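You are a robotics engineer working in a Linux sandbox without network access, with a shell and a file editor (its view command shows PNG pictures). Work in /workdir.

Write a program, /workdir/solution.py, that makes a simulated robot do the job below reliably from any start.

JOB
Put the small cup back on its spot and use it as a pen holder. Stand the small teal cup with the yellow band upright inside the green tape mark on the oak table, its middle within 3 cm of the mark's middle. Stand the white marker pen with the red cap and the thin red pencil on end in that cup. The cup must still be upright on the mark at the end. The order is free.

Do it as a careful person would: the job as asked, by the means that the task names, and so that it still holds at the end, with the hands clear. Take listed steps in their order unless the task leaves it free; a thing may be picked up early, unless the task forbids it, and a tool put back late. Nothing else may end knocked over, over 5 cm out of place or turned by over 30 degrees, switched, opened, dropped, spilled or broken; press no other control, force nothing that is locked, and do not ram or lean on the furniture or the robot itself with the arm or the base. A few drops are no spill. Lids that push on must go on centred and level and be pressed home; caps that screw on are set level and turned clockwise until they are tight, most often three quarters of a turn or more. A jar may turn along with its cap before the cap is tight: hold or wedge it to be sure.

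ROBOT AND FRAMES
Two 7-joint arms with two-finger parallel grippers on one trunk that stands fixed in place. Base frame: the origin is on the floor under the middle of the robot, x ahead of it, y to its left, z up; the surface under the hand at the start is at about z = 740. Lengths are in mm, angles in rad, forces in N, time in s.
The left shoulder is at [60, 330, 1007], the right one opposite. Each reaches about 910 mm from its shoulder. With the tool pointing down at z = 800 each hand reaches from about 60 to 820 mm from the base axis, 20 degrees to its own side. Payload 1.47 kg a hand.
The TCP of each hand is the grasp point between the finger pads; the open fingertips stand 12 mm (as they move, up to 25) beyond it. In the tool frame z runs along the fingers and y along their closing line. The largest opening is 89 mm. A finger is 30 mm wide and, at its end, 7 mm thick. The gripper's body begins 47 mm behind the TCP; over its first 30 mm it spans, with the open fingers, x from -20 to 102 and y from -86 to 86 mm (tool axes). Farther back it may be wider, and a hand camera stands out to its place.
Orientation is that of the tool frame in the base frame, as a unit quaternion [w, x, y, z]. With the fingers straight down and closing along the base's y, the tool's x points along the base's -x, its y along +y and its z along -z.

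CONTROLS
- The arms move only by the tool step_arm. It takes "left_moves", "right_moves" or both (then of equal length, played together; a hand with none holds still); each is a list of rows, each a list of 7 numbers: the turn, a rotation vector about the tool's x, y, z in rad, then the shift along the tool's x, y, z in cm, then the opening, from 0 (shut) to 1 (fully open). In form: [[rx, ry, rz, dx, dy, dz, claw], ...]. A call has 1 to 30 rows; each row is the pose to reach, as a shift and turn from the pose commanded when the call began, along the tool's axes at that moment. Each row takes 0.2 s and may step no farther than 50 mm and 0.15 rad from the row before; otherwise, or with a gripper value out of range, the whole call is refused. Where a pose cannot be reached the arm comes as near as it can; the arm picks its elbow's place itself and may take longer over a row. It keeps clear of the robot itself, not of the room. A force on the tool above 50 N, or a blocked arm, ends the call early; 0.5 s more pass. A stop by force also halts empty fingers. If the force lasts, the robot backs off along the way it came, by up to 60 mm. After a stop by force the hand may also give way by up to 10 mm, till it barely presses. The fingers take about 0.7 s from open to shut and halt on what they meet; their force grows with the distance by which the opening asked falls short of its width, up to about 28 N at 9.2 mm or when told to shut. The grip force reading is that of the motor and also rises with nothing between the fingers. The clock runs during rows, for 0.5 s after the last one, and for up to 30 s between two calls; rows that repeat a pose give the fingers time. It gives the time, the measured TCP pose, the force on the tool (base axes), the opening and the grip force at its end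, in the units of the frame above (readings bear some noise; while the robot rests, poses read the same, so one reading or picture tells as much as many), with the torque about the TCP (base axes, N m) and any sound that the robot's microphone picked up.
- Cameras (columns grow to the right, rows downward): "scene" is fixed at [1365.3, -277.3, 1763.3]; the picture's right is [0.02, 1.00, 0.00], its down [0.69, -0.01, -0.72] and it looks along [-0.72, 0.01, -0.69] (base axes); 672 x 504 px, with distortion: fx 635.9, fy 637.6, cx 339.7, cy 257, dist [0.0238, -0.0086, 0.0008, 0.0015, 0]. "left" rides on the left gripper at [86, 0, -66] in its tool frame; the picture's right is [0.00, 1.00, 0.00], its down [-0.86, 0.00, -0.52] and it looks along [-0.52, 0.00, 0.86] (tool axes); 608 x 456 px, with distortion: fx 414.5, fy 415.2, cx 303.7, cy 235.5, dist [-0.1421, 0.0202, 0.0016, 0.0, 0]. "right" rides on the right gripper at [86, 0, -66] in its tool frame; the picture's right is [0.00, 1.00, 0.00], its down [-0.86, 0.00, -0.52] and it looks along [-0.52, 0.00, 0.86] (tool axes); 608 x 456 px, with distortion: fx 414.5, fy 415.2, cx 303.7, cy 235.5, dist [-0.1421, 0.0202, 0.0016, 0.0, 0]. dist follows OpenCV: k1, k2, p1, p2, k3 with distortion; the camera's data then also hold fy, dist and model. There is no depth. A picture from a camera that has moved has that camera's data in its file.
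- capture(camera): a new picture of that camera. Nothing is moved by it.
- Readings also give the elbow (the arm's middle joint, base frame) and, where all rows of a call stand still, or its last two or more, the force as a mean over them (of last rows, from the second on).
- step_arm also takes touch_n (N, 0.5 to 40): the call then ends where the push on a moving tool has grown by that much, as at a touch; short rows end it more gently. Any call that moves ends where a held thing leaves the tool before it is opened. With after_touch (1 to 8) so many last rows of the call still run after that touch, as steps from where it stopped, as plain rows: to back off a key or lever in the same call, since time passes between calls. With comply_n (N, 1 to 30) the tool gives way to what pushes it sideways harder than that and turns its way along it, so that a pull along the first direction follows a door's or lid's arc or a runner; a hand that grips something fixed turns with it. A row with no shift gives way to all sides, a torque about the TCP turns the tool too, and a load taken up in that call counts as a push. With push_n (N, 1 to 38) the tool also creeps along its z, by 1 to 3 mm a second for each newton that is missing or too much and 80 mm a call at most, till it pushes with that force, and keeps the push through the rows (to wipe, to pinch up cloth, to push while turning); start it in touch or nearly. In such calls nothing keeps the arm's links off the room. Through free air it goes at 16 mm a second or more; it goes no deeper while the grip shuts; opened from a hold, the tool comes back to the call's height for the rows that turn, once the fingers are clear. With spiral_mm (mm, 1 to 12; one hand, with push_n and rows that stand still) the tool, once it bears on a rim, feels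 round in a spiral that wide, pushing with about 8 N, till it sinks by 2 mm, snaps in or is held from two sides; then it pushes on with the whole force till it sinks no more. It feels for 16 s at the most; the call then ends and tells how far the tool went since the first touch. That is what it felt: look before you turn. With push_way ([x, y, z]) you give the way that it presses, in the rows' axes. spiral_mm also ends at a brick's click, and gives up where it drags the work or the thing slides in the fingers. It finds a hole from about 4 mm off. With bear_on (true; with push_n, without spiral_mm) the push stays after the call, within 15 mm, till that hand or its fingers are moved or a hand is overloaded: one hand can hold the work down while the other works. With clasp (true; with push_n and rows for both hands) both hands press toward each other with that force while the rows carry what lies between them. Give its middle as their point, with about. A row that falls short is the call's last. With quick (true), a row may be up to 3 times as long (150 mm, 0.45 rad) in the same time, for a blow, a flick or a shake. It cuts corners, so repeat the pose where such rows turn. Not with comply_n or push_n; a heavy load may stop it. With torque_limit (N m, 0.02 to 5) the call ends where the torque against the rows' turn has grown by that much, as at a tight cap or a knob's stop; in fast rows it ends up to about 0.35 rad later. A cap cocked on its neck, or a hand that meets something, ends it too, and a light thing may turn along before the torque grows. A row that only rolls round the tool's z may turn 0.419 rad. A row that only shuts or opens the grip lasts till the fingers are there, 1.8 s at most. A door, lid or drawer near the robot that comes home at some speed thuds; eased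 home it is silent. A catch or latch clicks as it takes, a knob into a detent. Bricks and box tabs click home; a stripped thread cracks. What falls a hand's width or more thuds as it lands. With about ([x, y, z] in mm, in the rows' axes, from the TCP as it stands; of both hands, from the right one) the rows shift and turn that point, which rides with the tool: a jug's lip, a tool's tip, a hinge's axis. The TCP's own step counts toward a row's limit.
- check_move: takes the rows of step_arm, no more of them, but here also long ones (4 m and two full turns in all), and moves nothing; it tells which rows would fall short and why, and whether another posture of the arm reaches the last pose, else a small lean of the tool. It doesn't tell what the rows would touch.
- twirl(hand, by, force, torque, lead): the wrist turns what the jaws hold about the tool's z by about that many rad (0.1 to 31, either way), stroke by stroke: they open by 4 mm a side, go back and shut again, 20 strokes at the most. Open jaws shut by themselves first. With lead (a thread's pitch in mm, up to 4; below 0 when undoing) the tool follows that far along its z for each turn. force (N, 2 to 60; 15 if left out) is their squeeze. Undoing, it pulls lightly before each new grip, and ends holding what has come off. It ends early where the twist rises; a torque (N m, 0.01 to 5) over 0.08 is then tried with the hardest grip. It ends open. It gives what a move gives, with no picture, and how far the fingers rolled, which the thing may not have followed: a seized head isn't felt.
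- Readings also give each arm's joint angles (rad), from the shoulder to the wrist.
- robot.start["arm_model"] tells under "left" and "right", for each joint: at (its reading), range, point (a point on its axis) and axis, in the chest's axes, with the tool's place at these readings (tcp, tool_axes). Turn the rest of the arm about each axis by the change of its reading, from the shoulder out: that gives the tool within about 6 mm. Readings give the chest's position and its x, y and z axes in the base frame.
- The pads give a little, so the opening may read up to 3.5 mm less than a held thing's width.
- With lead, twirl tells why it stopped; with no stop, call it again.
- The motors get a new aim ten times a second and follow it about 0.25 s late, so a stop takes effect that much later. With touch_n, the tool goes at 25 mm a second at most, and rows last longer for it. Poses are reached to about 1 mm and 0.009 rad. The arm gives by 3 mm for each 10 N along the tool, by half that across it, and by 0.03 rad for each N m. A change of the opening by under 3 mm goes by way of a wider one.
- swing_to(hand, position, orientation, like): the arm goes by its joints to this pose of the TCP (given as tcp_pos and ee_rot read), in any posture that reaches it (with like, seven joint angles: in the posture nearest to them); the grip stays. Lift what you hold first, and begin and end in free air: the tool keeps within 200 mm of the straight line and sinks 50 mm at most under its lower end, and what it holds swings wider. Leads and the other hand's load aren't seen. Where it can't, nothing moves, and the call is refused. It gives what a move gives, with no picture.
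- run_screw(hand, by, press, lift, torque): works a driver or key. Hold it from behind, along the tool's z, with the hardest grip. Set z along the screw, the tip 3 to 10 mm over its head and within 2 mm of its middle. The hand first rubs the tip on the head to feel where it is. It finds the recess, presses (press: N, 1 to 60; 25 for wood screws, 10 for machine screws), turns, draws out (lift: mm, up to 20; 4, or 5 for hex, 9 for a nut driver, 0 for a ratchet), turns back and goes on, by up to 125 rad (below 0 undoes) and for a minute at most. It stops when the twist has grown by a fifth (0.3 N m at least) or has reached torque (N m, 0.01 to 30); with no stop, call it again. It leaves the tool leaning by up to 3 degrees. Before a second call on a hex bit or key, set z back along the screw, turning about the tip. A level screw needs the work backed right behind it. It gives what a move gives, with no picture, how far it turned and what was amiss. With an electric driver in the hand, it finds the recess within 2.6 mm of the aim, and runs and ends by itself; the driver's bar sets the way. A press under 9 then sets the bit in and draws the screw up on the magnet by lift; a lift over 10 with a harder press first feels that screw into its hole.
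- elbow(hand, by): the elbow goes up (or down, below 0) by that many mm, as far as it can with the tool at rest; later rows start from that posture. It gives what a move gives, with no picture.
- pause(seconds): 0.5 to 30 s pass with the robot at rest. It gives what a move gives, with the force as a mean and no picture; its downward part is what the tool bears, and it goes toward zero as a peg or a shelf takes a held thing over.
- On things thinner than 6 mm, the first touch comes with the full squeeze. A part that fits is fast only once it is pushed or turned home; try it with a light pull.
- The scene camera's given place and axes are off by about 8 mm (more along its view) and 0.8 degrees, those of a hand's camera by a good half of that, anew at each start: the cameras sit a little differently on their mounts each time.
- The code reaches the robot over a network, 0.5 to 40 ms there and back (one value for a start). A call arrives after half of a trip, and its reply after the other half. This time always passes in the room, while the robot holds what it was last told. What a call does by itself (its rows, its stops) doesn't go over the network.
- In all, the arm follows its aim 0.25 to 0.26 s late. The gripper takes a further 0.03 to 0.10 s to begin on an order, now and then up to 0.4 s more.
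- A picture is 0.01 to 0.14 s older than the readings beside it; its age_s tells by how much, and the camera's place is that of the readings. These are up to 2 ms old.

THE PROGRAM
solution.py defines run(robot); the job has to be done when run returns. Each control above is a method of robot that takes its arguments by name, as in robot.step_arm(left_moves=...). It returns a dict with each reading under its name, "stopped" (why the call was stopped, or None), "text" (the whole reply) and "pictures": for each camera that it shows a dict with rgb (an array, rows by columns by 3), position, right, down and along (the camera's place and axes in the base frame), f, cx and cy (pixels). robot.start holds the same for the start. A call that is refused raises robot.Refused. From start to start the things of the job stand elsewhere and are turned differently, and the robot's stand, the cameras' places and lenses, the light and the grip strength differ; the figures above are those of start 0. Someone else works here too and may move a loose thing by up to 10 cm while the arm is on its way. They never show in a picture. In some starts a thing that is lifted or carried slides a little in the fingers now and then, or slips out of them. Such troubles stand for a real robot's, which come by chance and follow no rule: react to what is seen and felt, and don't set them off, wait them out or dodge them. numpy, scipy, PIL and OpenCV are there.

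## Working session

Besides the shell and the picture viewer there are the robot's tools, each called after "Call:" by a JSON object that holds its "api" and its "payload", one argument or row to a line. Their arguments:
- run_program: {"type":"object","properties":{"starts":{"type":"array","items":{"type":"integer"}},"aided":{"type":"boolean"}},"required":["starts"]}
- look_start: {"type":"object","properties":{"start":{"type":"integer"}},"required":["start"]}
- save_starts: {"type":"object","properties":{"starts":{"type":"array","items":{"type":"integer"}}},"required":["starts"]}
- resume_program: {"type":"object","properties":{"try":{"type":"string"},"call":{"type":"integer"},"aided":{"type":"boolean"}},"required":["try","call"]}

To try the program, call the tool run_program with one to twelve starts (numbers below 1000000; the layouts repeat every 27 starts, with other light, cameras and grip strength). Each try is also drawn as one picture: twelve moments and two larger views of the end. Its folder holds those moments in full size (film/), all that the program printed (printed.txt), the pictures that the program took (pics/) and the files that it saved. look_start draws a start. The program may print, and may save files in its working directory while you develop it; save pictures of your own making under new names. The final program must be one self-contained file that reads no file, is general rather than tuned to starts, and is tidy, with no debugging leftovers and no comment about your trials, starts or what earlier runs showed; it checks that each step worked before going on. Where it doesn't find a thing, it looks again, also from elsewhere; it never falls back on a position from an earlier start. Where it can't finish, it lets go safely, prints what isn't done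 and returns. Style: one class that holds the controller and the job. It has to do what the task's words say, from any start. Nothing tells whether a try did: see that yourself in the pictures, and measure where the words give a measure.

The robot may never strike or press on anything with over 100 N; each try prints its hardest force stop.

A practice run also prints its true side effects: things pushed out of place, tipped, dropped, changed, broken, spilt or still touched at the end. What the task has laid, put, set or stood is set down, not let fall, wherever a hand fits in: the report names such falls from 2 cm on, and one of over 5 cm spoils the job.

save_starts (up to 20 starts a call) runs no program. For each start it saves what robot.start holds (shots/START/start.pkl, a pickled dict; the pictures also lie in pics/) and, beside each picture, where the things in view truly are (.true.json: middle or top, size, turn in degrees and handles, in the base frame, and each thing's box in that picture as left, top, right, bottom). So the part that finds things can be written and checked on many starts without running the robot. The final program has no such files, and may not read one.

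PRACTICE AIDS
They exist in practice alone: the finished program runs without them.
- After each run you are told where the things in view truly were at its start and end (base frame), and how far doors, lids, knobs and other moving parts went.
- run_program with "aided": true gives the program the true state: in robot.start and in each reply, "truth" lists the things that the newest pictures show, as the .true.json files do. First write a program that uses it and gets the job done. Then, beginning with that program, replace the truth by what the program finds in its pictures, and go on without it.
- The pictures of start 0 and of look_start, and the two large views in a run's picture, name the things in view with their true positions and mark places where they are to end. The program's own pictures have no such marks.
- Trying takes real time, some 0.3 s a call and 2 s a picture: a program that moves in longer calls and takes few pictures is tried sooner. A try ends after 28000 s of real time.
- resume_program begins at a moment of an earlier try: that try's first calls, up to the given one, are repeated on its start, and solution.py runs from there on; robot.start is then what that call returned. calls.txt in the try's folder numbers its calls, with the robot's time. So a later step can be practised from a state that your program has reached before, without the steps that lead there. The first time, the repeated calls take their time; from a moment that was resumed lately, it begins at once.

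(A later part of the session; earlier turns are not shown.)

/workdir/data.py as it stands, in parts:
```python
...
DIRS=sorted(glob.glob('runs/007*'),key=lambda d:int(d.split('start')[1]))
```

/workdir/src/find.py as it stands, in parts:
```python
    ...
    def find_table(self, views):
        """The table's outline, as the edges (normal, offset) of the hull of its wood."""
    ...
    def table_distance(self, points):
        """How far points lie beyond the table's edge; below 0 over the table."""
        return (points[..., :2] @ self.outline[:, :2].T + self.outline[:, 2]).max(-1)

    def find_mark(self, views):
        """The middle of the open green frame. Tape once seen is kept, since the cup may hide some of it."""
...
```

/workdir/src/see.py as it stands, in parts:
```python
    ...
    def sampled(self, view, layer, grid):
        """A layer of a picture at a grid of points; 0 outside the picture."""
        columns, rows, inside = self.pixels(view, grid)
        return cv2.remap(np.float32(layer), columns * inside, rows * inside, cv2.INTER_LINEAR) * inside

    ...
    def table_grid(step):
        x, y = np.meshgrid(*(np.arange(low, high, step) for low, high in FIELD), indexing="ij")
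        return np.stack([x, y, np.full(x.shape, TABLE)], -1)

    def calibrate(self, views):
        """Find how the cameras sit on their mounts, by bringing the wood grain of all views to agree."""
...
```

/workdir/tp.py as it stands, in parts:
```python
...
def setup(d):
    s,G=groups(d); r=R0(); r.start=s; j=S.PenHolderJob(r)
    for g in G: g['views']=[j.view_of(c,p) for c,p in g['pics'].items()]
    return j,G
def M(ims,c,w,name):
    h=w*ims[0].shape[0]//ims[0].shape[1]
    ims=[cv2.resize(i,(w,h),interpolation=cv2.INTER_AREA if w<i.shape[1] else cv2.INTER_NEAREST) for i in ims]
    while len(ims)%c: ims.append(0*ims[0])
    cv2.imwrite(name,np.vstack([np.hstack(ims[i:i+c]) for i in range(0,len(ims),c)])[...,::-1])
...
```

```bash
cd /workdir && cat src/motion.py
```

```text
    # -------------------------------------------------------------- kinematics

    def tool_pose(self, hand):
        pose = np.eye(4)
        pose[:3, :3] = Rotation.from_quat(np.roll(self.now[f"{hand}_ee_rot"], -1)).as_matrix()
        pose[:3, 3] = self.now[f"{hand}_tcp_pos"]
        return pose

    def joints(self, hand):
        return np.array(self.now[f"{hand}_joint angles"], float)

    def forward(self, hand, joints):
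        """Tool poses, joint places and joint axes for rows of joint angles."""
        model = self.model[hand]
        turn = np.tile(np.eye(3), (len(joints), 1, 1))
        shift = np.array(self.robot.start["chest position"], float)
        places, axes = [], []
        for point, axis, angle in zip(np.array(model["point"]), np.array(model["axis"]), (joints - model["at"]).T):
            places.append(turn @ point + shift)
            axes.append(turn @ axis)
            turn = turn @ Rotation.from_rotvec(angle[:, None] * axis).as_matrix()
            shift = places[-1] - turn @ point
        poses = np.tile(np.eye(4), (len(joints), 1, 1))
        poses[:, :3, :3] = turn @ np.transpose(model["tool_axes"])
        poses[:, :3, 3] = turn @ np.array(model["tcp"]) + shift
        return poses, np.stack(places, 1), np.stack(axes, 1)

    def track(self, hand, joints, goals, rounds, free=1.0):
        """Bring the tool to goals by the least joint motion, as the arm does; also tells the miss."""
        lever = 300.0
        for remaining in range(rounds, -1, -1):
            poses, places, axes = self.forward(hand, joints)
            turn = goals[:, :3, :3] @ np.swapaxes(poses[:, :3, :3], 1, 2)
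            sine = (turn - np.swapaxes(turn, 1, 2))[:, [2, 0, 1], [1, 2, 0]] / 2
            size = np.linalg.norm(sine, axis=1) + 1e-9
            angle = np.arctan2(size, (np.trace(turn, axis1=1, axis2=2) - 1) / 2)
            error = np.c_[goals[:, :3, 3] - poses[:, :3, 3], lever * sine * (angle / size)[:, None]]
            if not remaining:
                break
            slopes = np.concatenate([np.cross(axes, poses[:, None, :3, 3] - places), lever * axes], 2) * free
            square = np.swapaxes(slopes, 1, 2) @ slopes + 100 * np.eye(6)
            step = (slopes @ np.linalg.solve(square, error[..., None]))[..., 0]
            joints = joints + step / np.maximum(1, np.abs(step).max(1, keepdims=True) / 0.5)
        return joints, np.linalg.norm(error, axis=1)

    def postures(self, hand, goals):
        """Postures that reach tool poses, with several places of the elbow: goal numbers and joints."""
        choices = self.combinations(range(len(goals)), (-1.0, -0.5, 0.0, 0.5), (1.0, -0.6))
        index = choices[:, 0].astype(int)
        wrist = self.backed_off(goals, 247.0)[index, :2, 3] - self.model[hand]["point"][0][:2]
        bearing = np.arctan2(wrist[:, 1], wrist[:, 0]) * self.model[hand]["axis"][0][2]
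        joints = np.tile([0.0, 0.5, 0.0, 1.8, 0.0, 0.0, 0.0], (len(index), 1))
        joints[:, 0] = bearing - 0.7 * choices[:, 1]
        joints[:, [2, 5]] = choices[:, 1:]
        joints, miss = self.track(hand, joints, goals[index], 24, free=(np.arange(7) != 2)[:, None])
        index, joints = index[miss < 1], self.wrapped(joints[miss < 1])
        distinct = np.unique(np.c_[index, joints.round(1)], axis=0, return_index=True)[1]
        return index[distinct], joints[distinct]

    def rehearse(self, hand, joints, paths):
        """The postures that the arm would go through along paths of tool poses, and if it keeps to them."""
        passed, keeps = [], np.ones(len(joints), bool)
        for goals in np.swapaxes(paths, 0, 1):
            joints, miss = self.track(hand, joints, goals, 3)
            passed.append(joints)
            keeps &= miss < 3
        return np.stack(passed, 1), keeps

    # --------------------------------------------------------------- clearance

    @staticmethod
    def finger_reach(gap):
        """How far the fingertips stand beyond the TCP at an opening."""
        return 25.2 - 0.0024 * (gap - 16) ** 2

    def hand_balls(self, gap):
        """Balls (x, y, z, radius) that cover the hand, in the tool frame; the first eight are the pads."""
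        tip, sides = self.finger_reach(gap), (-1, 1)
        balls = [(x, s * (gap / 2 + 5), tip - z, 7) for x in (-9, 9) for z in (6, 20) for s in sides]
        for s in sides:
            balls += [(0, s * (gap / 2 + 8), tip - z, 15) for z in (34, 52)]
            balls += [(0, s * (47 + 0.36 * gap), -38 - 0.29 * gap, 11), (0, s * (29 + 0.45 * gap), -28 - 0.2 * gap, 11)]
            balls += [(x, s * 40, -58, 14) for x in (-10, 18)] + [(4, s * 22, -76, 32), (2, s * 16, -110, 37)]
        balls += [(0, 0, z, 44) for z in (-150, -190, -230, -265)]
        return np.array(balls + [(-42, 0, -97, 27), (93, 0, -79, 23), (60, 0, -106, 14)], float)

    def room_at(self, points, ignore):
        """How far points are from whatever stands on the table."""
        room = self.clutter_distance(points)
        for name, state in self.where.items():
            if name not in ignore:
                distance = self.cylinder_distance(points, *self.axis_points(name, state, 2), RADIUS[name])
                # A pen in the cup gives way, so it may be brushed at need.
                room = np.minimum(room, np.maximum(distance, 0.6 * distance + 8) if self.in_cup(name) else distance)
        return room

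    def robot_parts(self, hand):
        """Cylinders round the parts of the robot that this hand could meet."""
        other = HANDS[hand == "left"]
        poses, places, _ = self.forward(other, self.joints(other)[None])
        shoulder, elbow, wrist = places[0, [0, 3, 4]]
        parts = [(top - 300 * UP, top + 70 * UP, 75) for top in (shoulder, shoulder * [1, -1, 1])]
        gripper = self.placed(poses[0], np.array([[20, 0, 25], [20, 0, -300]]))
        return parts + [(shoulder, elbow + 60 * UP, 105), (elbow, wrist, 85), (*gripper, 95)]

    @staticmethod
    def shortage(have, need, want):
        """0 where there is as much as wanted, 1 where just what is needed, endless below that."""
        return np.where(have < need, np.inf, np.clip((want - have) / (want - need), 0, 1) ** 2)

    def strain(self, hand, joints, gap, ignore=()):
        """The cost of postures: nearness to joint limits, things, the table and the unseen room."""
        shape, joints = joints.shape[:-1], joints.reshape(-1, 7)
        poses, places, axes = self.forward(hand, joints)
        low, high = np.transpose(self.model[hand]["range"])
        low[3], high[5] = 0.45, 2.5  # the stretched elbow; the hand folded against the forearm
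        cost = 3 * self.shortage(np.minimum(joints - low, high - joints), 0.15, 0.6).sum(1)

        shoulder, elbow, wrist = places[:, 0], places[:, 3], places[:, 4]
        links = [a + t * (b - a) for a, b in ((shoulder, elbow), (elbow, wrist)) for t in (0.4, 0.7)]
        links += [elbow + s * axes[:, 3] for s in (-55, 55)] + [wrist + s * axes[:, 5] for s in (-40, 40)]
        balls = self.hand_balls(gap)
        points = np.concatenate([np.stack(links, 1), self.placed(poses, balls[:, :3])], 1)
        radii = np.r_[np.full(len(links), 50.0), balls[:, 3]]
        arm, pads = len(links), len(links) + 8

        room = self.room_at(points, ignore) - radii
        height = points[..., 2] - TABLE - radii
        cost += 4 * self.shortage(room[:, arm:].min(1), 1, 20)
        cost += 2 * self.shortage(height[:, pads:].min(1), 4, 16)
        cost += 4 * self.shortage(np.minimum(room, height)[:, :arm].min(1), 8, 50)
        for part in self.robot_parts(hand):
            cost += self.shortage((self.cylinder_distance(points, *part) - radii)[:, 2:].min(1), 10, 50)
        # Off the table nothing is known of the room, so there the arm keeps within its shoulder's width.
        outboard = np.minimum(np.abs(points[..., 1]) - np.abs(shoulder[:, None, 1]),
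                              np.linalg.norm((points - shoulder[:, None])[..., :2], axis=2) - 85)
        astray = np.minimum(outboard, self.table_distance(points) + 50) + radii
        cost += 4 * self.shortage(-astray[:, :arm].max(1), -85, -25)
        cost += 2 * self.shortage(-astray[:, arm:].max(1), -110, -20)
        return cost.reshape(shape)

    def strain_from_rest(self, hand, joints):
        """A rough cost of the ways between the resting posture and other postures."""
        return np.minimum(self.strain(hand, np.linspace(REST, joints, 7)[1:-2], WIDE).max(0), 12)

    # ---------------------------------------------------------------- planning

    def grips(self, name):
        """The ways to hold a thing near its top, and the cost of each."""
        grips, costs = [], []
        slants = {"cup": (0, 25, 45, 60, 75), "marker": (90, 75, 60, 50), "pencil": (90, 80, 70)}[name]
        for slant, flip in itertools.product(np.radians(slants), (0.0, np.pi)):
            sine, cosine = np.sin(slant), np.cos(slant)
            if name == "cup":
                level, depth, cost = LENGTH[name] - 20, 3.0, slant
            else:
                level = LENGTH[name] - (24 if name == "marker" else 28)
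                depth = (25 * sine + 13 * cosine + 1 - RADIUS[name]) / sine
                cost = 25 * cosine ** 2 / RADIUS[name]
            pose = self.frames([-depth * sine, 0, level + depth * cosine, 0, 0, np.pi - slant])
            grips.append(pose @ self.frames([0, 0, 0, flip, 0, 0]))
            costs.append(cost)
        return np.array(grips), np.array(costs)

    def stances(self, name):
        """The states that all describe a thing as it stands or lies now."""
        state = self.where[name]
        if state[5] < 1:
            return self.combinations(*state[:3], np.radians(np.arange(-180, 180, 20)), 0, 0)
        ends = [state] if name == "cup" else [state, self.end_for_end(name, state)]
        rolls = (0.0,) if name == "pencil" else (0.0, -0.15, 0.15)
        return np.array([[*end[:4], roll, end[5]] for end in ends for roll in rolls])

    def load_of(self, name):
        """The thing and whatever travels with it."""
        return [name] + [pen for pen in PENS if name == "cup" and self.in_cup(pen)]

    def load_room(self, name, states):
        """The room round a carried thing."""
        if name == "cup":
            ring = np.linspace(0, 2 * np.pi, 8, endpoint=False)
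            points, radius = np.array([(25 * np.cos(a), 25 * np.sin(a), z) for a in ring for z in (8, 40, 73)]), 10
        else:
            points, radius = np.linspace(0, LENGTH[name], 12)[:, None] * UP, RADIUS[name]
        return self.room_at(self.placed(self.frames(states), points), self.load_of(name)).min(-1) - radius

    def picks(self, name, hand):
        """The better ways for a hand to take a thing: its state, the grip, the hovering posture, the cost."""
        stances, (grips, grip_costs) = self.stances(name), self.grips(name)
        stance, grip = self.combinations(range(len(stances)), range(len(grips))).astype(int).T
        tools = self.frames(stances[stance]) @ grips[grip]
        index, joints = self.postures(hand, tools)
        if not len(index):
            return None
        stance, grip = stance[index], grip[index]
        ways = np.stack([self.backed_off(tools[index], d) for d in np.linspace(0, HOVER, 4)], 1)
        passed, keeps = self.rehearse(hand, joints, ways)
        cost = np.where(keeps, self.strain(hand, passed, OPENING[name], [name]).max(1), np.inf)
        cost += grip_costs[grip] + 10 * np.abs(stances[stance, 4]) + 0.15 * np.abs(joints[:, [2, 4, 6]]).sum(1)
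        cost += self.strain_from_rest(hand, passed[:, -1])
        order = np.argsort(cost)[:np.isfinite(cost).sum()]
        best = np.concatenate([order[grip[order] == g][:6] for g in range(len(grips))])
        return (stances[stance[best]], grips[grip[best]], passed[best, -1], cost[best]) if len(best) else None

    def routes(self, name, starts, goals, lifts, entry, steps):
        """States along which a thing is lifted, carried low, turned, raised to entry above its goal and lowered."""
        share = np.linspace(0, 1, steps)
        early, late = np.minimum(share / 0.7, 1), np.clip((share - 0.35) / 0.65, 0, 1)
        way = starts[:, None] + np.stack([share, share, share, early, early, late], 1) * (goals - starts)[:, None]
        held_at = 0.8 * LENGTH[name] * self.frames(way)[..., :2, 2]
        way[..., :2] += held_at[:, :1] + share[:, None] * (held_at[:, -1:] - held_at[:, :1]) - held_at
        first = np.maximum(starts[:, 2], TABLE + lifts)
        last = np.maximum(goals[:, 2] + entry, TABLE + lifts)
        way[..., 2] = first[:, None] + np.minimum(late / 0.6, 1) * (last - first)[:, None]
        return np.concatenate([starts[:, None], way, (way[:, -1:] + goals[:, None]) / 2, goals[:, None]], 1)

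    def plan_carry(self, name, hand, picks, target):
        """The best pick and its route to one of the target's states: cost, pick number, route; or None."""
        (starts, grips, joints, pick_costs), (goals, goal_costs, entry) = picks, target
        pick, goal, winding = self.combinations(range(len(starts)), range(len(goals)), (-1, 0, 1)).astype(int).T
        turn = self.wrapped(goals[goal, 3] - starts[pick, 3]) + 2 * np.pi * winding
        ends = goals[goal]
        ends[:, 3] = starts[pick, 3] + turn
        cost = pick_costs[pick] + goal_costs[goal] + 0.3 * np.abs(turn)
        wrists = self.backed_off(self.frames(ends) @ grips[pick], 247.0)[:, :2, 3]
        cost[(np.abs(turn) > 4.4) | (np.linalg.norm(wrists - self.model[hand]["point"][0][:2], axis=1) > 725)] = np.inf

        def tried(rows, lifts, steps):
            ways = self.routes(name, starts[pick[rows]], ends[rows], lifts, entry, steps)
            passed, keeps = self.rehearse(hand, joints[pick[rows]], self.frames(ways) @ grips[pick[rows], None])
            return ways, passed, np.where(keeps, cost[rows], np.inf)

        load, gap = self.load_of(name), OPENING[name]
        rows = np.argsort(cost)[:max(1, min(3000, np.isfinite(cost).sum()))]
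        _, passed, rough = tried(rows, 40.0, 7)
        rough += self.strain(hand, passed[:, [-3, -1]], gap, load).max(1)
        rows = rows[np.argsort(rough)[:60]]
        lifts = np.tile([36.0, 70.0, 115.0, 170.0], len(rows))
        rows = np.repeat(rows, 4)
        ways, passed, total = tried(rows, lifts, 24)
        total += self.strain(hand, passed[:, 1:], gap, load).max(1) + lifts / 60
        total += self.strain_from_rest(hand, passed[:, -3])
        total += 3 * self.shortage(self.load_room(name, ways[:, 2:-2]).min(1), 2, 18)
        best = np.argmin(total)
        return (total[best], pick[rows[best]], ways[best]) if np.isfinite(total[best]) else None

    def plan(self, name, target):
        """The hand, the thing's state, the grip and the hovering posture that best bring it to a target."""
        plans = []
        for hand in HANDS:
            picks = self.picks(name, hand)
            carry = picks and self.plan_carry(name, hand, picks, target)
            if carry:
                plans.append((carry[0], hand, *(part[carry[1]] for part in picks[:3])))
        return min(plans, key=lambda plan: plan[0])[1:] if plans else None

    def target_mark(self, name):
        """A target is: the states in which a thing may end, their costs, and the height to come down from."""
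        goals = self.combinations(*self.mark, TABLE, np.radians(np.arange(-180, 180, 20)), 0, 0)
        return goals, self.shortage(self.load_room(name, goals), 0, 10), 30.0

    def target_cup(self, name):
        """For each heading, the place on the cup's floor with most room for a pen that leans a little."""
        cup, entry, spread = self.where["cup"], LENGTH["cup"] + 22, np.arange(-21, 22, 3)
        headings = np.radians(np.arange(-180, 180, 15))
        goals = self.combinations(cup[0] + spread, cup[1] + spread, TABLE + CUP_FLOOR, headings, 0, 0.14)
        line = self.placed(self.frames(goals), np.linspace(0, LENGTH["cup"], 8)[:, None] * UP)
        room = CUP_BORE - np.linalg.norm(line[..., :2] - cup[:2], axis=2).max(1)
        for pen in PENS:
            if pen != name and self.in_cup(pen):
                fall = line[:, :1] + np.linspace(0, entry, 16)[:, None] * UP
                swept = np.concatenate([self.axis_points(name, goals, 24), fall], 1)
                apart = self.cylinder_distance(swept, *self.axis_points(pen, self.where[pen], 2), RADIUS[pen])
                room = np.minimum(room, apart.min(1))
        room = room.reshape(-1, len(headings)) - RADIUS[name]
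        best = room.argmax(0) * len(headings) + np.arange(len(headings))
        return goals[best], 12 * self.shortage(room.max(0), -6, 12), entry

    def target_aside(self, name):
        """Free places between the arms, away from the mark."""
        lying = name != "cup"
        goals = self.combinations(np.arange(380, 700, 60), np.arange(-240, 241, 60), TABLE + lying * RADIUS[name],
                                  np.radians(np.arange(-180, 180, 45)), 0, lying * np.pi / 2)
        line = self.axis_points(name, goals, 5)
        room = np.min([self.load_room(name, goals), -self.table_distance(line).max(1) - RADIUS[name],
                       np.linalg.norm(line[..., :2] - self.mark, axis=2).min(1) - 60], 0)
        costs = 4 * self.shortage(room, 20, 90) + np.linalg.norm(line[:, 2, :2] - (520, 0), axis=1) / 100
        best = np.argsort(costs)[:60]
        return goals[best], costs[best], 30.0

    # ------------------------------------------------------------------ moving

    def swing(self, hand, goal):
        """Take the empty hand to a posture by its joints, over a higher way if the direct one isn't clear."""
        start = self.joints(hand)
        if np.abs(goal - start).max() < 0.08:
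            return
        ends = np.array([start, goal])
        poses = self.backed_off(self.forward(hand, ends)[0], 30)
        raised = [self.track(hand, ends, self.shifted(poses, height * UP), 8)[0] for height in (90, 180)]
        ways = []
        for first, last in itertools.product([[start]] + [[start, a] for a, _ in raised],
                                             [[goal]] + [[b, goal] for _, b in raised]):
            middle = (first[-1] + last[0]) / 2
            ways += [first + last] + [first + [middle + turn * np.eye(7)[0]] + last for turn in (0.25, -0.25, -0.45)]
        costs = []
        for way in ways:
            passed = np.concatenate([np.linspace(a, b, 24) for a, b in zip(way, way[1:])])
            strains = self.strain(hand, passed[2:], self.opening[hand])
            costs.append(np.minimum(strains, 30).max() + np.isinf(strains).sum() + 0.7 * len(way))
        if min(costs) > 30 and np.isfinite(self.strain(hand, start, self.opening[hand])):
            raise RuntimeError(f"the {hand} arm has no clear way")
        way = ways[int(np.argmin(costs))]
        for a, b in zip(way, way[1:]):
            stops = np.linspace(a, b, 2 + int(np.abs(b - a)[:6].max() / 1.3))[1:]
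            for joints, pose in zip(stops, self.forward(hand, stops)[0]):
                quaternion = np.roll(Rotation.from_matrix(pose[:3, :3]).as_quat(), 1)
                self.now = self.robot.swing_to(hand=hand, position=pose[:3, 3].tolist(),
                                               orientation=quaternion.tolist(), like=joints.tolist())
                self.aim[hand] = self.tool_pose(hand) if self.now["stopped"] else pose
                if self.now["stopped"]:
                    raise RuntimeError(self.now["stopped"])

    def move(self, hand, poses, speed=120.0, touch=None):
        """Lead the tool through poses. With touch, stop at that force and tell whether it was met."""
        poses = np.array([self.aim[hand], *poses])
        turns = Rotation.from_matrix(poses[:, :3, :3])
        legs = np.maximum(np.linalg.norm(np.diff(poses[:, :3, 3], axis=0), axis=1) / (0.2 * speed),
                          (turns[:-1].inv() * turns[1:]).magnitude() / 0.1)
        marks = np.r_[0, np.cumsum(legs + 1e-6)]
        times = np.linspace(0, marks[-1], int(marks[-1]) + 2)[1:]
        path = np.tile(np.eye(4), (len(times), 1, 1))
        path[:, :3, :3] = Slerp(marks, turns)(times).as_matrix()
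        path[:, :3, 3] = np.transpose([np.interp(times, marks, values) for values in poses[:, :3, 3].T])
        for part in np.array_split(path, (len(path) + 29) // 30):
            steps = np.linalg.inv(self.aim[hand]) @ part
            rows = np.c_[Rotation.from_matrix(steps[:, :3, :3]).as_rotvec(), steps[:, :3, 3] / 10,
                         np.full(len(part), self.opening[hand] / WIDE)]
            self.now = self.robot.step_arm(**{f"{hand}_moves": rows.tolist()}, **({"touch_n": touch} if touch else {}))
            reached = self.tool_pose(hand)
            short = np.linalg.norm((reached - part[-1])[:3] * [150, 150, 150, 1]) > 12
            self.aim[hand] = reached if short or self.now["stopped"] else part[-1]
            if self.held and not self.grips_it(hand, self.held[0]):
                name, self.held = self.held[0], None
                raise RuntimeError(f"the {name} has left the fingers")
            if self.now["stopped"] and touch:
                return True
            if self.now["stopped"] or short:
                raise RuntimeError(self.now["stopped"] or f"the {hand} hand fell short of its way")
        return False

    def set_fingers(self, hand, gap, rows=1):
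        gaps = np.linspace(self.now[f"{hand}_finger_gap"], gap, rows + 1)[1:].clip(0, WIDE)
        self.opening[hand] = gap
        self.now = self.robot.step_arm(**{f"{hand}_moves": [[0.0] * 6 + [float(g / WIDE)] for g in (*gaps, gap)]})

    def grips_it(self, hand, name):
        return 1.5 * RADIUS[name] - 4 < self.now[f"{hand}_finger_gap"] < 2 * RADIUS[name] + 8

    # ----------------------------------------------------------------- the job

    def on_mark(self):
        cup = self.where.get("cup")
        return cup is not None and self.mark is not None and cup[5] < 1 and np.linalg.norm(cup[:2] - self.mark) < 18

    def in_cup(self, name):
        return name in PENS and name in self.where and self.where[name][5] < 1

    def follow_stance(self, name, stance):
        """The stance after a new look at the thing, or None if the thing is no longer about there."""
        state = self.where.get(name)
        if state is None or abs(state[5] - stance[5]) > 0.5:
            return None
        if stance[5] < 1:
            options = [np.r_[state[:3], stance[3:]]]
        else:
            options = [np.r_[end[:4], stance[4:]] for end in (state, self.end_for_end(name, state))]
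        for option in options:
            moved = self.axis_points(name, option, 2) - self.axis_points(name, stance, 2)
            if np.linalg.norm(moved, axis=1).max() < 22:
                return option
        return None

    def take(self, name, hand, stance, grip, hover):
        """Come down on a thing, looking at it on the way, and grip it."""
        self.swing(hand, hover)
        for distance in (50.0 if name == "cup" else 25.0, None):
            self.look_closely(name, hand)
            stance = self.follow_stance(name, stance)
            if stance is None:
                raise RuntimeError(f"the {name} is no longer where it was")
            tool = self.frames(stance) @ grip
            if distance:
                self.opening[hand] = OPENING[name]
                self.move(hand, [self.backed_off(tool, distance)], speed=80)
        if name == "cup":
            self.move(hand, [self.backed_off(tool, 48)])
            if self.move(hand, [tool], speed=25, touch=4):
                raise RuntimeError("the fingers met something on their way round the cup")
        else:
            self.move(hand, [self.shifted(tool, 20 * UP)])
            if not self.move(hand, [self.shifted(tool, 5 * UP)], speed=25, touch=3):
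                self.move(hand, [self.shifted(tool, -6 * UP)], speed=7, touch=3)
            if self.aim[hand][2, 3] > tool[2, 3] + 4.5 + 30 * abs(stance[4]):
                raise RuntimeError(f"the fingers met something above the table at the {name}")
            growth = self.finger_reach(2 * RADIUS[name]) - self.finger_reach(OPENING[name])
            self.move(hand, [self.shifted(self.aim[hand], (growth + 0.7) * UP)])
        self.set_fingers(hand, 0.0, rows=5)
        if not self.grips_it(hand, name):
            raise RuntimeError(f"the fingers missed the {name}")
        grip = np.linalg.inv(self.frames(stance)) @ self.aim[hand]
        grip[1, 3] = 0.0
        self.held = (name, hand, grip)

    def held_state(self):
        _, hand, grip = self.held
        return self.state_of(self.aim[hand] @ np.linalg.inv(grip))

    def carry(self, target):
        """Carry the held thing to above the target, until a look shows it there; gives its state to be."""
        name, hand, _ = self.held
        for _ in range(5):
            grip, state = self.held[2], self.held_state()
            plan = self.plan_carry(name, hand, (state[None], grip[None], self.joints(hand)[None], np.zeros(1)), target(name))
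            if not plan:
                raise RuntimeError(f"there is no clear way for the {name}")
            route = plan[2]
            self.move(hand, self.frames(route[1:-2]) @ grip, speed=110)
            if target != self.target_cup:
                return route[-1]
            cup = self.where["cup"]
            self.look_at_load()
            if np.linalg.norm(self.where["cup"][:2] - cup[:2]) < 8 and np.linalg.norm(self.held_state()[:3] - route[-3, :3]) < 12:
                return route[-1] + np.r_[self.where["cup"][:2] - cup[:2], 0, 0, 0, 0]
        raise RuntimeError(f"the {name} doesn't stay above the cup")

    def lower(self, goal):
        """Lower the held thing until it bears on what is below; tells how far above the goal that was."""
        name, hand, grip = self.held
        tool = self.frames(goal) @ grip
        self.move(hand, [self.shifted(tool, (self.held_state()[2] - goal[2]) * UP)], speed=60)
        if not self.move(hand, [self.shifted(tool, 12 * UP)], speed=25, touch=2):
            self.move(hand, [self.shifted(tool, -14 * UP)], speed=8, touch=2)
        return self.aim[hand][2, 3] - tool[2, 3]

    def let_go(self):
        (name, hand, _), state = self.held, self.held_state()
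        self.held, self.where[name] = None, state
        self.set_fingers(hand, OPENING[name], rows=5)
        self.move(hand, [self.shifted(self.aim[hand], 75 * UP)], speed=80)

    def bring(self, name, target):
        """Take a thing and set it down at the target, or aside if no hand can get it there at once."""
        plan = self.plan(name, target(name))
        if not plan:
            target = self.target_aside
            plan = self.plan(name, target(name))
        if not plan:
            raise RuntimeError(f"no hand can get at the {name}")
        self.take(name, *plan)
        height = self.lower(self.carry(target))
        print('lowered',name,height)
        self.let_go()
```

```bash
cd /workdir && cat src/aided.py src/logwrap.py data.py tp.py t11.py flow.py mock.py inhand.py
```

```text
    def note(self, reply):
        for x in reply.get('truth', []): self.T[x['name']] = x
    def from_truth(self):
        for c in ('scene',): self.note(self.robot.capture(camera=c))
        self.set_truth()
    def set_truth(self):
        T=self.T
        self.mark=np.array(T['green tape mark']['top'][:2])
        for n,k in (('cup','small cup'),('marker','marker pen'),('pencil','pencil')):
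            if self.held and self.held[0]==n: continue
            c=np.array(T[k]['centre']); a=np.radians(T[k]['yaw'])
            if n=='cup': self.where[n]=np.r_[c[:2],TABLE,0,0,0]
            elif c[2]<765: self.where[n]=np.r_[c[:2]-LENGTH[n]/2*np.array([np.cos(a),np.sin(a)]),TABLE+RADIUS[n],a,0,np.pi/2]
            else:
                d=np.array([np.cos(a),np.sin(a)]); 
                if d@(c[:2]-self.where['cup'][:2])<0: a+=np.pi; d=-d
                l=np.radians(90-T[k]['tilt']); self.where[n]=np.r_[c-LENGTH[n]/2*np.r_[d*np.sin(l),np.cos(l)],a,0,l]
        s=1 if T['green tape mark']['yaw']>0 else -1
        P=lambda x,y,z: np.r_[self.mark+s*np.array([x-617,y-195]),z]
        self.solids=[(P(264,169,740),P(264,169,885),50),(P(472,-153,783),P(388,-112,771),46),(P(388,-112,768),P(300,-68,760),30),(P(310,-530,740),P(310,-530,830),45)]
        self.tab=np.sort([P(200,-1170,0)[:2],P(950,325,0)[:2]],0)
    def clutter_distance(self,p): return np.min([self.cylinder_distance(p,*s) for s in self.solids],0)
    def table_distance(self,p): return np.maximum(self.tab[0]-p[...,:2],p[...,:2]-self.tab[1]).max(-1)
    def look_closely(self,name,hand):
        self.note(self.robot.capture(camera=hand)); self.set_truth()
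    def face(self,hand,point):
        turns=self.combinations(0,0,0,0,np.linspace(-.6,.6,7),np.linspace(-.6,.6,7),np.linspace(-.9,.9,7))
        poses=self.forward(hand,REST+turns)[0]
        sight=point-self.placed(poses,np.array([[86.,0,-66]]))[:,0]
        off=np.arccos(.999*(sight*(poses[:,:3,:3]@[-.517,0,.856])).sum(1)/np.linalg.norm(sight,axis=1))
        self.swing(hand,REST+turns[np.argmin(np.maximum(off,.25)+.2*np.linalg.norm(turns,axis=1))])
    def look_at_load(self):
        self.face(HANDS[self.held[1]=='left'],self.where['cup'][:3]+130*UP)
        self.look_all()
    def look_all(self):
        for h in HANDS: self.note(self.robot.capture(camera=h))
        self.from_truth()
    def rests(self): self.rest={h:REST for h in HANDS}
    def run(self):
        self.T={}; self.note(self.robot.start); self.set_truth(); self.rests()
        for h in HANDS: self.swing(h,REST+[0,0,0,0,0,.45,0])
        for h in HANDS: self.note(self.robot.capture(camera=h))
        for attempt in range(8):
            try:
                for h in HANDS:
                    if self.opening[h]<WIDE: self.set_fingers(h,WIDE)
                    self.swing(h,self.rest[h])
                self.look_all()
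                if not self.on_mark(): self.bring('cup',self.target_mark)
                elif not self.in_cup('marker'): self.bring('marker',self.target_cup)
                elif not self.in_cup('pencil'): self.bring('pencil',self.target_cup)
                else: print('done'); return
            except (RuntimeError,self.robot.Refused) as e:
                print('TROUBLE',self.now['t'],e)
                if self.held: return
                self.look_all()
                for h in HANDS:
                    if self.aim[h][2,3]<850: self.move(h,[self.shifted(self.aim[h],75*UP)])


def run(robot):
    PenHolderJob(robot).run()


_run = run
def run(robot):
    import pickle, time
    log=[('start',{},robot.start)]
    class Proxy:
        def __getattr__(self,k):
            v=getattr(robot,k)
            if k in('start','Refused'): return v
            def f(**a):
                r=v(**a); log.append((k,a,r)); return r
            return f
    t=time.time()
    try: _run(Proxy())
    finally:
        pickle.dump(log,open('log.pkl','wb')); print('real',round(time.time()-t),'cpu',round(time.process_time()))
"""Groups of pictures from logs: [(kind, readings, {camera: picture}, truth)]"""
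import pickle,glob,numpy as np
def groups(d):
    L=pickle.load(open(f'{d}/log.pkl','rb')); out=[]; now=L[0][2]; T={}; cur=None
    for k,a,r in L:
        for x in r.get('truth',[]) or []: T[x['name']]=x
        if k=='start': out.append(dict(now=now,pics=dict(r['pictures']),T=dict(T)))
        elif k=='capture':
            if cur is None: cur=dict(now=now,pics={}); out.append(cur)
            cur['pics'].update(r['pictures']); cur['T']=dict(T)
        else: now=r; cur=None
    for i,g in enumerate(out):
        n=g['now']; held=[h for h in('left','right') if n[h+'_finger_force']>2 and n[h+'_finger_gap']<80]
        g['kind']='start' if i==0 else 'close' if len(g['pics'])==1 else 'near' if len(g['pics'])==2 else 'load' if held else 'rest' if min(n['left_tcp_pos'][2],n['right_tcp_pos'][2])>1150 else 'other'
    return L[0][2],out
DIRS=sorted(glob.glob('runs/007*'),key=lambda d:int(d.split('start')[1]))
from data import *; import cv2,time,sys,types
np.set_printoptions(precision=1,suppress=True,linewidth=220)
S=types.ModuleType('S'); exec(compile(''.join(open(f'src/{n}.py').read() for n in('head','see','find','motion')),'src','exec'),S.__dict__)
class R0:
    class Refused(Exception): pass
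def setup(d):
    s,G=groups(d); r=R0(); r.start=s; j=S.PenHolderJob(r)
    for g in G: g['views']=[j.view_of(c,p) for c,p in g['pics'].items()]
    return j,G
def M(ims,c,w,name):
    h=w*ims[0].shape[0]//ims[0].shape[1]
    ims=[cv2.resize(i,(w,h),interpolation=cv2.INTER_AREA if w<i.shape[1] else cv2.INTER_NEAREST) for i in ims]
    while len(ims)%c: ims.append(0*ims[0])
    cv2.imwrite(name,np.vstack([np.hstack(ims[i:i+c]) for i in range(0,len(ims),c)])[...,::-1])
N={'cup':'small cup','marker':'marker pen','pencil':'pencil'}
def err(n,pose,T):
    if pose is None: return None
    x=T[N[n]]; c=pose[:3,3]+pose[:3,2]*S.LENGTH[n]/2; d=c-x['centre']
    if n=='cup': return d[:2]
    a=np.radians(x['yaw']); h=np.degrees(np.arctan2(pose[1,2],pose[0,2]))
    e=[d[:2]@[np.cos(a),np.sin(a)],d[:2]@[-np.sin(a),np.cos(a)],(h-x['yaw']+90)%180-90]
    if x['centre'][2]>770: e+=[d[2],S.LENGTH[n]*abs(pose[2,2])+2*S.RADIUS[n]*np.hypot(*pose[:2,2])-np.diff(x['foot_top_z'])[0]]
    return np.array(e)
from tp import *
ims=[]
for d in DIRS[int(sys.argv[1])::2]:
    j,G=setup(d); V=G[0]['views']+G[1]['views']+G[2]['views']; j.calibrate(V); j.find_table(V); print(d)
    R=[g for g in G if g['kind']=='rest']
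    for g in [R[0]]+R[1:][-2:]:
        t=time.time(); V=g['views']+(G[1]['views'] if g is R[0] else []); o=[]; j.find_mark(V)
        for n in N:
            F=j.fits(n,V); b=max(F,key=lambda f:f[0]); j.where[n]=j.state_of(b[1])
            o+=[n[0],[round(float(f[0]),2) for f in F],err(n,b[1],g['T'])]
        if g is R[0]:
            j.map_clutter(V); top=(j.clutter<0).sum(2)*6; im=cv2.applyColorMap(np.uint8(top*1.5),cv2.COLORMAP_JET)[...,::-1].copy(); im[top==0]=(j.table_distance(j.table_grid(6))<0)[top==0,None]*90; ims.append(im[::-1,::-1].copy())
        print('  ',j.mark-G[2]['T']['green tape mark']['top'][:2],*o,round(time.time()-t,1))
M(ims,3,534,f'v/c{sys.argv[1]}.png')
"""Kinematic stand-in for the robot: checks whole motion flows and the room to the pole."""
from mock import *
class Fake:
    class Refused(Exception): pass
    def __init__(s,start,T=None):
        s.start=load(start); s.T=T or truth(start); s.start['truth']=list(s.T.values())
        s.j=S.PenHolderJob(s); s.q={h:s.j.joints(h) for h in S.HANDS}; s.gap={h:89 for h in S.HANDS}; s.t=0; s.pole=1e9; s.lim=9; s.dev=0; s.sink=0
        m=s.T['green tape mark']; k=1 if m['yaw']>0 else -1; s.P=np.array(m['top'][:2])+k*np.array([380,45])
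    def watch(s,h,qs):
        j=s.j; poses,pl,ax=j.forward(h,qs); sh,el,wr=pl[:,0],pl[:,3],pl[:,4]
        L=[a+t*(b-a) for a,b in((sh,el),(el,wr)) for t in (.2,.4,.6,.8)]+[el+k*ax[:,3] for k in(-55,55)]+[sh+.7*(el-sh)-40*ax[:,3]]+[wr+k*ax[:,5] for k in(-40,40)]
        B=j.hand_balls(s.gap[h]); pts=np.concatenate([np.stack(L,1),j.placed(poses,B[:,:3])],1); r=np.r_[np.full(len(L),50),B[:,3]]
        s.pole=min(s.pole,(j.cylinder_distance(pts,np.r_[s.P,0],np.r_[s.P,1205],11)-r).min())
        lo,hi=np.transpose(j.model[h]['range']); s.lim=min(s.lim,np.minimum(qs-lo,hi-qs)[3:].min(initial=9))
        return poses
    def reply(s,stopped=None):
        r={'stopped':stopped,'t':round(s.t,1)}
        for h in S.HANDS:
            p=s.j.forward(h,s.q[h][None])[0][0]
            r[h+'_tcp_pos']=p[:3,3]; r[h+'_ee_rot']=np.roll(Rot.from_matrix(p[:3,:3]).as_quat(),1); r[h+'_joint angles']=s.q[h]; r[h+'_finger_gap']=s.gap[h]; r[h+'_ft_force']=[0,0,0]
        return r
    def capture(s,camera): return {'truth':list(s.T.values())}
    def swing_to(s,hand,position,orientation,like):
        p=s.watch(hand,np.linspace(s.q[hand],like,20))[:,:3,3]; d=p[-1]-p[0]
        u=np.clip((p-p[0])@d/(d@d+1e-9),0,1); s.dev=max(s.dev,np.linalg.norm(p-p[0]-u[:,None]*d,axis=1).max()); s.sink=max(s.sink,min(p[0,2],p[-1,2])-p[:,2].min())
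        s.t+=np.abs(s.q[hand]-like).max()/.85+.7; s.q[hand]=np.array(like); return s.reply()
    def step_arm(s,touch_n=None,**k):
        j=s.j
        for key,rows in k.items():
            h=key[:-6]; p0=j.forward(h,s.q[h][None])[0][0]; qs=[]
            for row in rows:
                d=np.eye(4); d[:3,:3]=Rot.from_rotvec(row[:3]).as_matrix(); d[:3,3]=np.array(row[3:6])*10
                s.q[h]=j.track(h,s.q[h][None],(p0@d)[None],3)[0][0]; qs.append(s.q[h]); s.t+=.2
            s.watch(h,np.array(qs)); s.gap[h]=rows[-1][6]*89; s.t+=.5
            N={'cup':'small cup','marker':'marker pen','pencil':'pencil'}
            if s.gap[h]<1:
                n=j.held[0] if j.held else s.taking; s.gap[h]=2*S.RADIUS[n]
            if j.held:
                st=j.held_state(); x=s.T[N[j.held[0]]]; x['centre']=j.axis_points(j.held[0],st,3)[1]; x['yaw']=np.degrees(st[3]); x['tilt']=90-np.degrees(st[5])
                if 0.05<st[5]<.3 and st[2]<760: x['centre']=j.axis_points(j.held[0],np.r_[st[:2],745,st[3],0,.33],3)[1]; x['tilt']=71
        return s.reply()
def flow(start,T=None):
    f=Fake(start,T); t=time.time(); take=f.j.take; seq=[]
    def tk(name,hand,*a): f.taking=name; seq.append(name[0]+hand[0].upper()); return take(name,hand,*a)
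    f.j.take=tk
    import io,contextlib; o=io.StringIO()
    with contextlib.redirect_stdout(o): f.j.run()
    out=[l for l in o.getvalue().splitlines() if not l.startswith('lowered')]
    print(start,' '.join(seq),'t',round(f.t),'pole',round(f.pole),'lim',round(f.lim,2),'dev',round(f.dev),'sink',round(f.sink),'cpu',round(time.time()-t),out[:2],flush=True)
    return f,out
if __name__=='__main__':
    j=job(0); p=j.forward('left',S.REST[None])[0][0]; print(p,p@[86,0,-66,1],p@[-.517,0,.856,0])
    for s in map(int,sys.argv[1:]): flow(s)
import numpy as np, sys, time, copy
from lib import *
import dev_aided as S
from scipy.spatial.transform import Rotation as Rot
np.set_printoptions(precision=2,suppress=True,linewidth=200)
class R0:
    class Refused(Exception): pass
def job(s,T=None):
    r=R0(); r.start=load(s); j=S.PenHolderJob(r); j.T=T or truth(s); j.set_truth(); j.rests(); j.now=dict(j.now)
    for h in S.HANDS: j.now[h+'_joint angles']=j.rest[h]
    return j
def go(j,verbose=True):
    ok=[]
    for name,tg in (('cup',j.target_mark),('marker',j.target_cup),('pencil',j.target_cup)):
        t=time.time(); res=[]
        for h in S.HANDS:
            p=j.picks(name,h); c=p and j.plan_carry(name,h,p,tg(name))
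            if c: res.append((c[0],h,p,c))
        ok.append(bool(res))
        if not res:
            if verbose: print('   ',name,'NO PLAN')
            if name=='cup': j.where['cup']=np.r_[j.mark,740,0,0,0]
            continue
        cost,h,p,c=min(res,key=lambda r:r[0]); g=p[1][c[1]]; route=c[2]
        qs,k=j.rehearse(h,p[2][c[1]][None],(j.frames(route)@g)[None]); el=j.forward(h,qs[0])[1][:,3]
        if verbose: print('   ',name,[round(r[0],1) for r in res],h,'slant',round(np.degrees(np.arccos(-g[2,2]))),'camtop',g[2,0]>0,'roll',route[0,4],'lift',route[1,2]-740,'head',np.degrees(route[[0,-1],3]).round(),'q',qs[0,0],qs[0,-1],'elb',np.abs(el[:,1]).max().round(),'t',round(time.time()-t,1))
        j.where[name]=route[-1]+([0,0,0,0,0,.17] if name!='cup' else 0)
    return ok
if __name__=='__main__':
    for s in map(int,sys.argv[1:]):
        j=job(s); print(s,j.rest['left'],j.forward('left',j.rest['left'][None])[0][0,:3,3]) if s==0 else print(s); go(j)
import pickle,numpy as np,sys
from scipy.spatial.transform import Rotation as Rot
np.set_printoptions(precision=1,suppress=True,linewidth=220)
for d in sys.argv[1:]:
    L=pickle.load(open(f'runs/{d}/log.pkl','rb')); print(d); name=None; after=0
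    for i,(k,a,r) in enumerate(L):
        if k!='step_arm': continue
        h=[x for x in a if x.endswith('moves')][0][:-6]; rows=a[h+'_moves']
        if rows[-1][6]>0: name=None; continue
        p=np.array(r[h+'_tcp_pos']); R=Rot.from_quat(np.roll(r[h+'_ee_rot'],-1)).as_matrix()
        T={x['name']:x for x in r.get('truth',[]) if x['name'] in('small cup','marker pen','pencil')}
        if not name: name=min(T,key=lambda n:np.linalg.norm(T[n]['centre']-p))
        x=T.get(name)
        if not x: continue
        print(i,r['t'],h[0],len(rows),name[:7],'gap',r[h+'_finger_gap'],'F',r[h+'_finger_force'],'fz',r[h+'_ft_force'][2],'rel',R.T@(x['centre']-p),'z',x['centre'][2],'tilt',x['tilt'],'toolz',round(np.degrees(np.arccos(-R[2,2]))),(r['stopped'] or '')[11:62])
```

```bash
cd /workdir && export OMP_NUM_THREADS=1 && cat > t12.py <<'E'
from tp import *
from scipy import ndimage
ims=[]
for d in DIRS:
    j,G=setup(d); V=G[0]['views']+G[1]['views']+G[2]['views']; j.calibrate(V); j.find_table(V)
    V=G[1]['views']+G[2]['views']; j.find_mark(V); m=np.array(G[2]['T']['green tape mark']['top'][:2])
    grid=j.table_grid(2.0); labels,count=ndimage.label(ndimage.maximum_filter(j.tape,34)); print(d,G[2]['T']['green tape mark'])
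    for l in range(1,count+1):
        p=np.float32(grid[j.tape&(labels==l),:2]); c,s,a=cv2.minAreaRect(p); print('   ',np.array(c)-m,np.array(s),round(a),round(4*len(p)/np.prod(s),2),j.table_distance(p).max().round())
    i,k=np.int32((m-[60,-800])/2); g=np.max([j.sampled(v,v['colours']['green'],grid) for v in V],0)
    im=np.uint8(np.dstack([j.tape*255,g*255,0*g])); im[i,k]=255
    ims.append(im[i-50:i+50,k-50:k+50])
M(ims,6,250,'v/a.png')
E
python t12.py
```

```text
runs/007_start0 {'name': 'green tape mark', 'top': [533.0, -445.0, 740.0], 'size': [104.0, 90.0], 'yaw': -90.0}
    [-2.  6.] [118. 130.] 90 0.44 -98.0
    [ -8.9 951.1] [45.4 44.6] 23 0.79 -84.0
runs/007_start1 {'name': 'green tape mark', 'top': [583.0, -395.0, 740.0], 'size': [104.0, 90.0], 'yaw': -90.0}
    [-1.  8.] [118. 132.] 90 0.44 -102.0
    [ -9.2 949.2] [39.9 38.3] 34 0.6 -62.0
runs/007_start2 {'name': 'green tape mark', 'top': [667.0, 245.0, 740.0], 'size': [104.0, 90.0], 'yaw': 90.0}
    [ 2. -7.] [130. 116.] 0 0.44 -98.0
runs/007_start3 {'name': 'green tape mark', 'top': [633.0, -445.0, 740.0], 'size': [104.0, 90.0], 'yaw': -90.0}
    [-3.  8.] [118. 132.] 90 0.43 -100.0
    [-12.5 950.8] [52.7 51.1] 83 0.72 -116.0
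runs/007_start6 {'name': 'green tape mark', 'top': [617.0, 245.0, 740.0], 'size': [104.0, 90.0], 'yaw': 90.0}
    [ 2. -5.] [130. 116.] 0 0.44 -99.0
    [  21.7 -939.3] [17.8 39. ] 32 0.94 -86.0
runs/007_start7 {'name': 'green tape mark', 'top': [583.0, -394.0, 740.0], 'size': [104.0, 90.0], 'yaw': -90.0}
    [-0.8  4.9] [116.1 131.5] 88 0.43 -100.0
    [ -8.1 941.5] [38.8 30.5] 31 0.67 -58.0
runs/007_start9 {'name': 'green tape mark', 'top': [617.0, 195.0, 740.0], 'size': [104.0, 90.0], 'yaw': 90.0}
    [ 1. -8.] [132. 118.] 0 0.41 -100.0
runs/007_start10 {'name': 'green tape mark', 'top': [617.0, 244.0, 740.0], 'size': [104.0, 90.0], 'yaw': 90.0}
    [ 2.  -6.9] [116.6 132.4] 89 0.43 -98.0
runs/007_start15 {'name': 'green tape mark', 'top': [617.0, 194.0, 740.0], 'size': [104.0, 90.0], 'yaw': 90.0}
    [-7.1 -4.9] [116.1 114.9] 89 0.39 -98.0
    [  -9.8 -953.9] [72.4 20.7] 61 0.76 5.0
runs/007_start17 {'name': 'green tape mark', 'top': [617.0, 194.0, 740.0], 'size': [104.0, 90.0], 'yaw': 90.0}
    [ 2. -5.] [130. 118.] 0 0.43 -98.0
    [   9.7 -959.8] [72.6 51.8] 85 0.79 0.0
runs/007_start18 {'name': 'green tape mark', 'top': [617.0, 194.0, 740.0], 'size': [104.0, 90.0], 'yaw': 90.0}
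    [ 1. -5.] [132. 118.] 0 0.43 -98.0
runs/007_start21 {'name': 'green tape mark', 'top': [617.0, 194.0, 740.0], 'size': [104.0, 90.0], 'yaw': 90.0}
    [ 2. -5.] [130. 118.] 0 0.44 -98.0
    [  18.1 -940.7] [24.  37.1] 32 0.9 13.0
```

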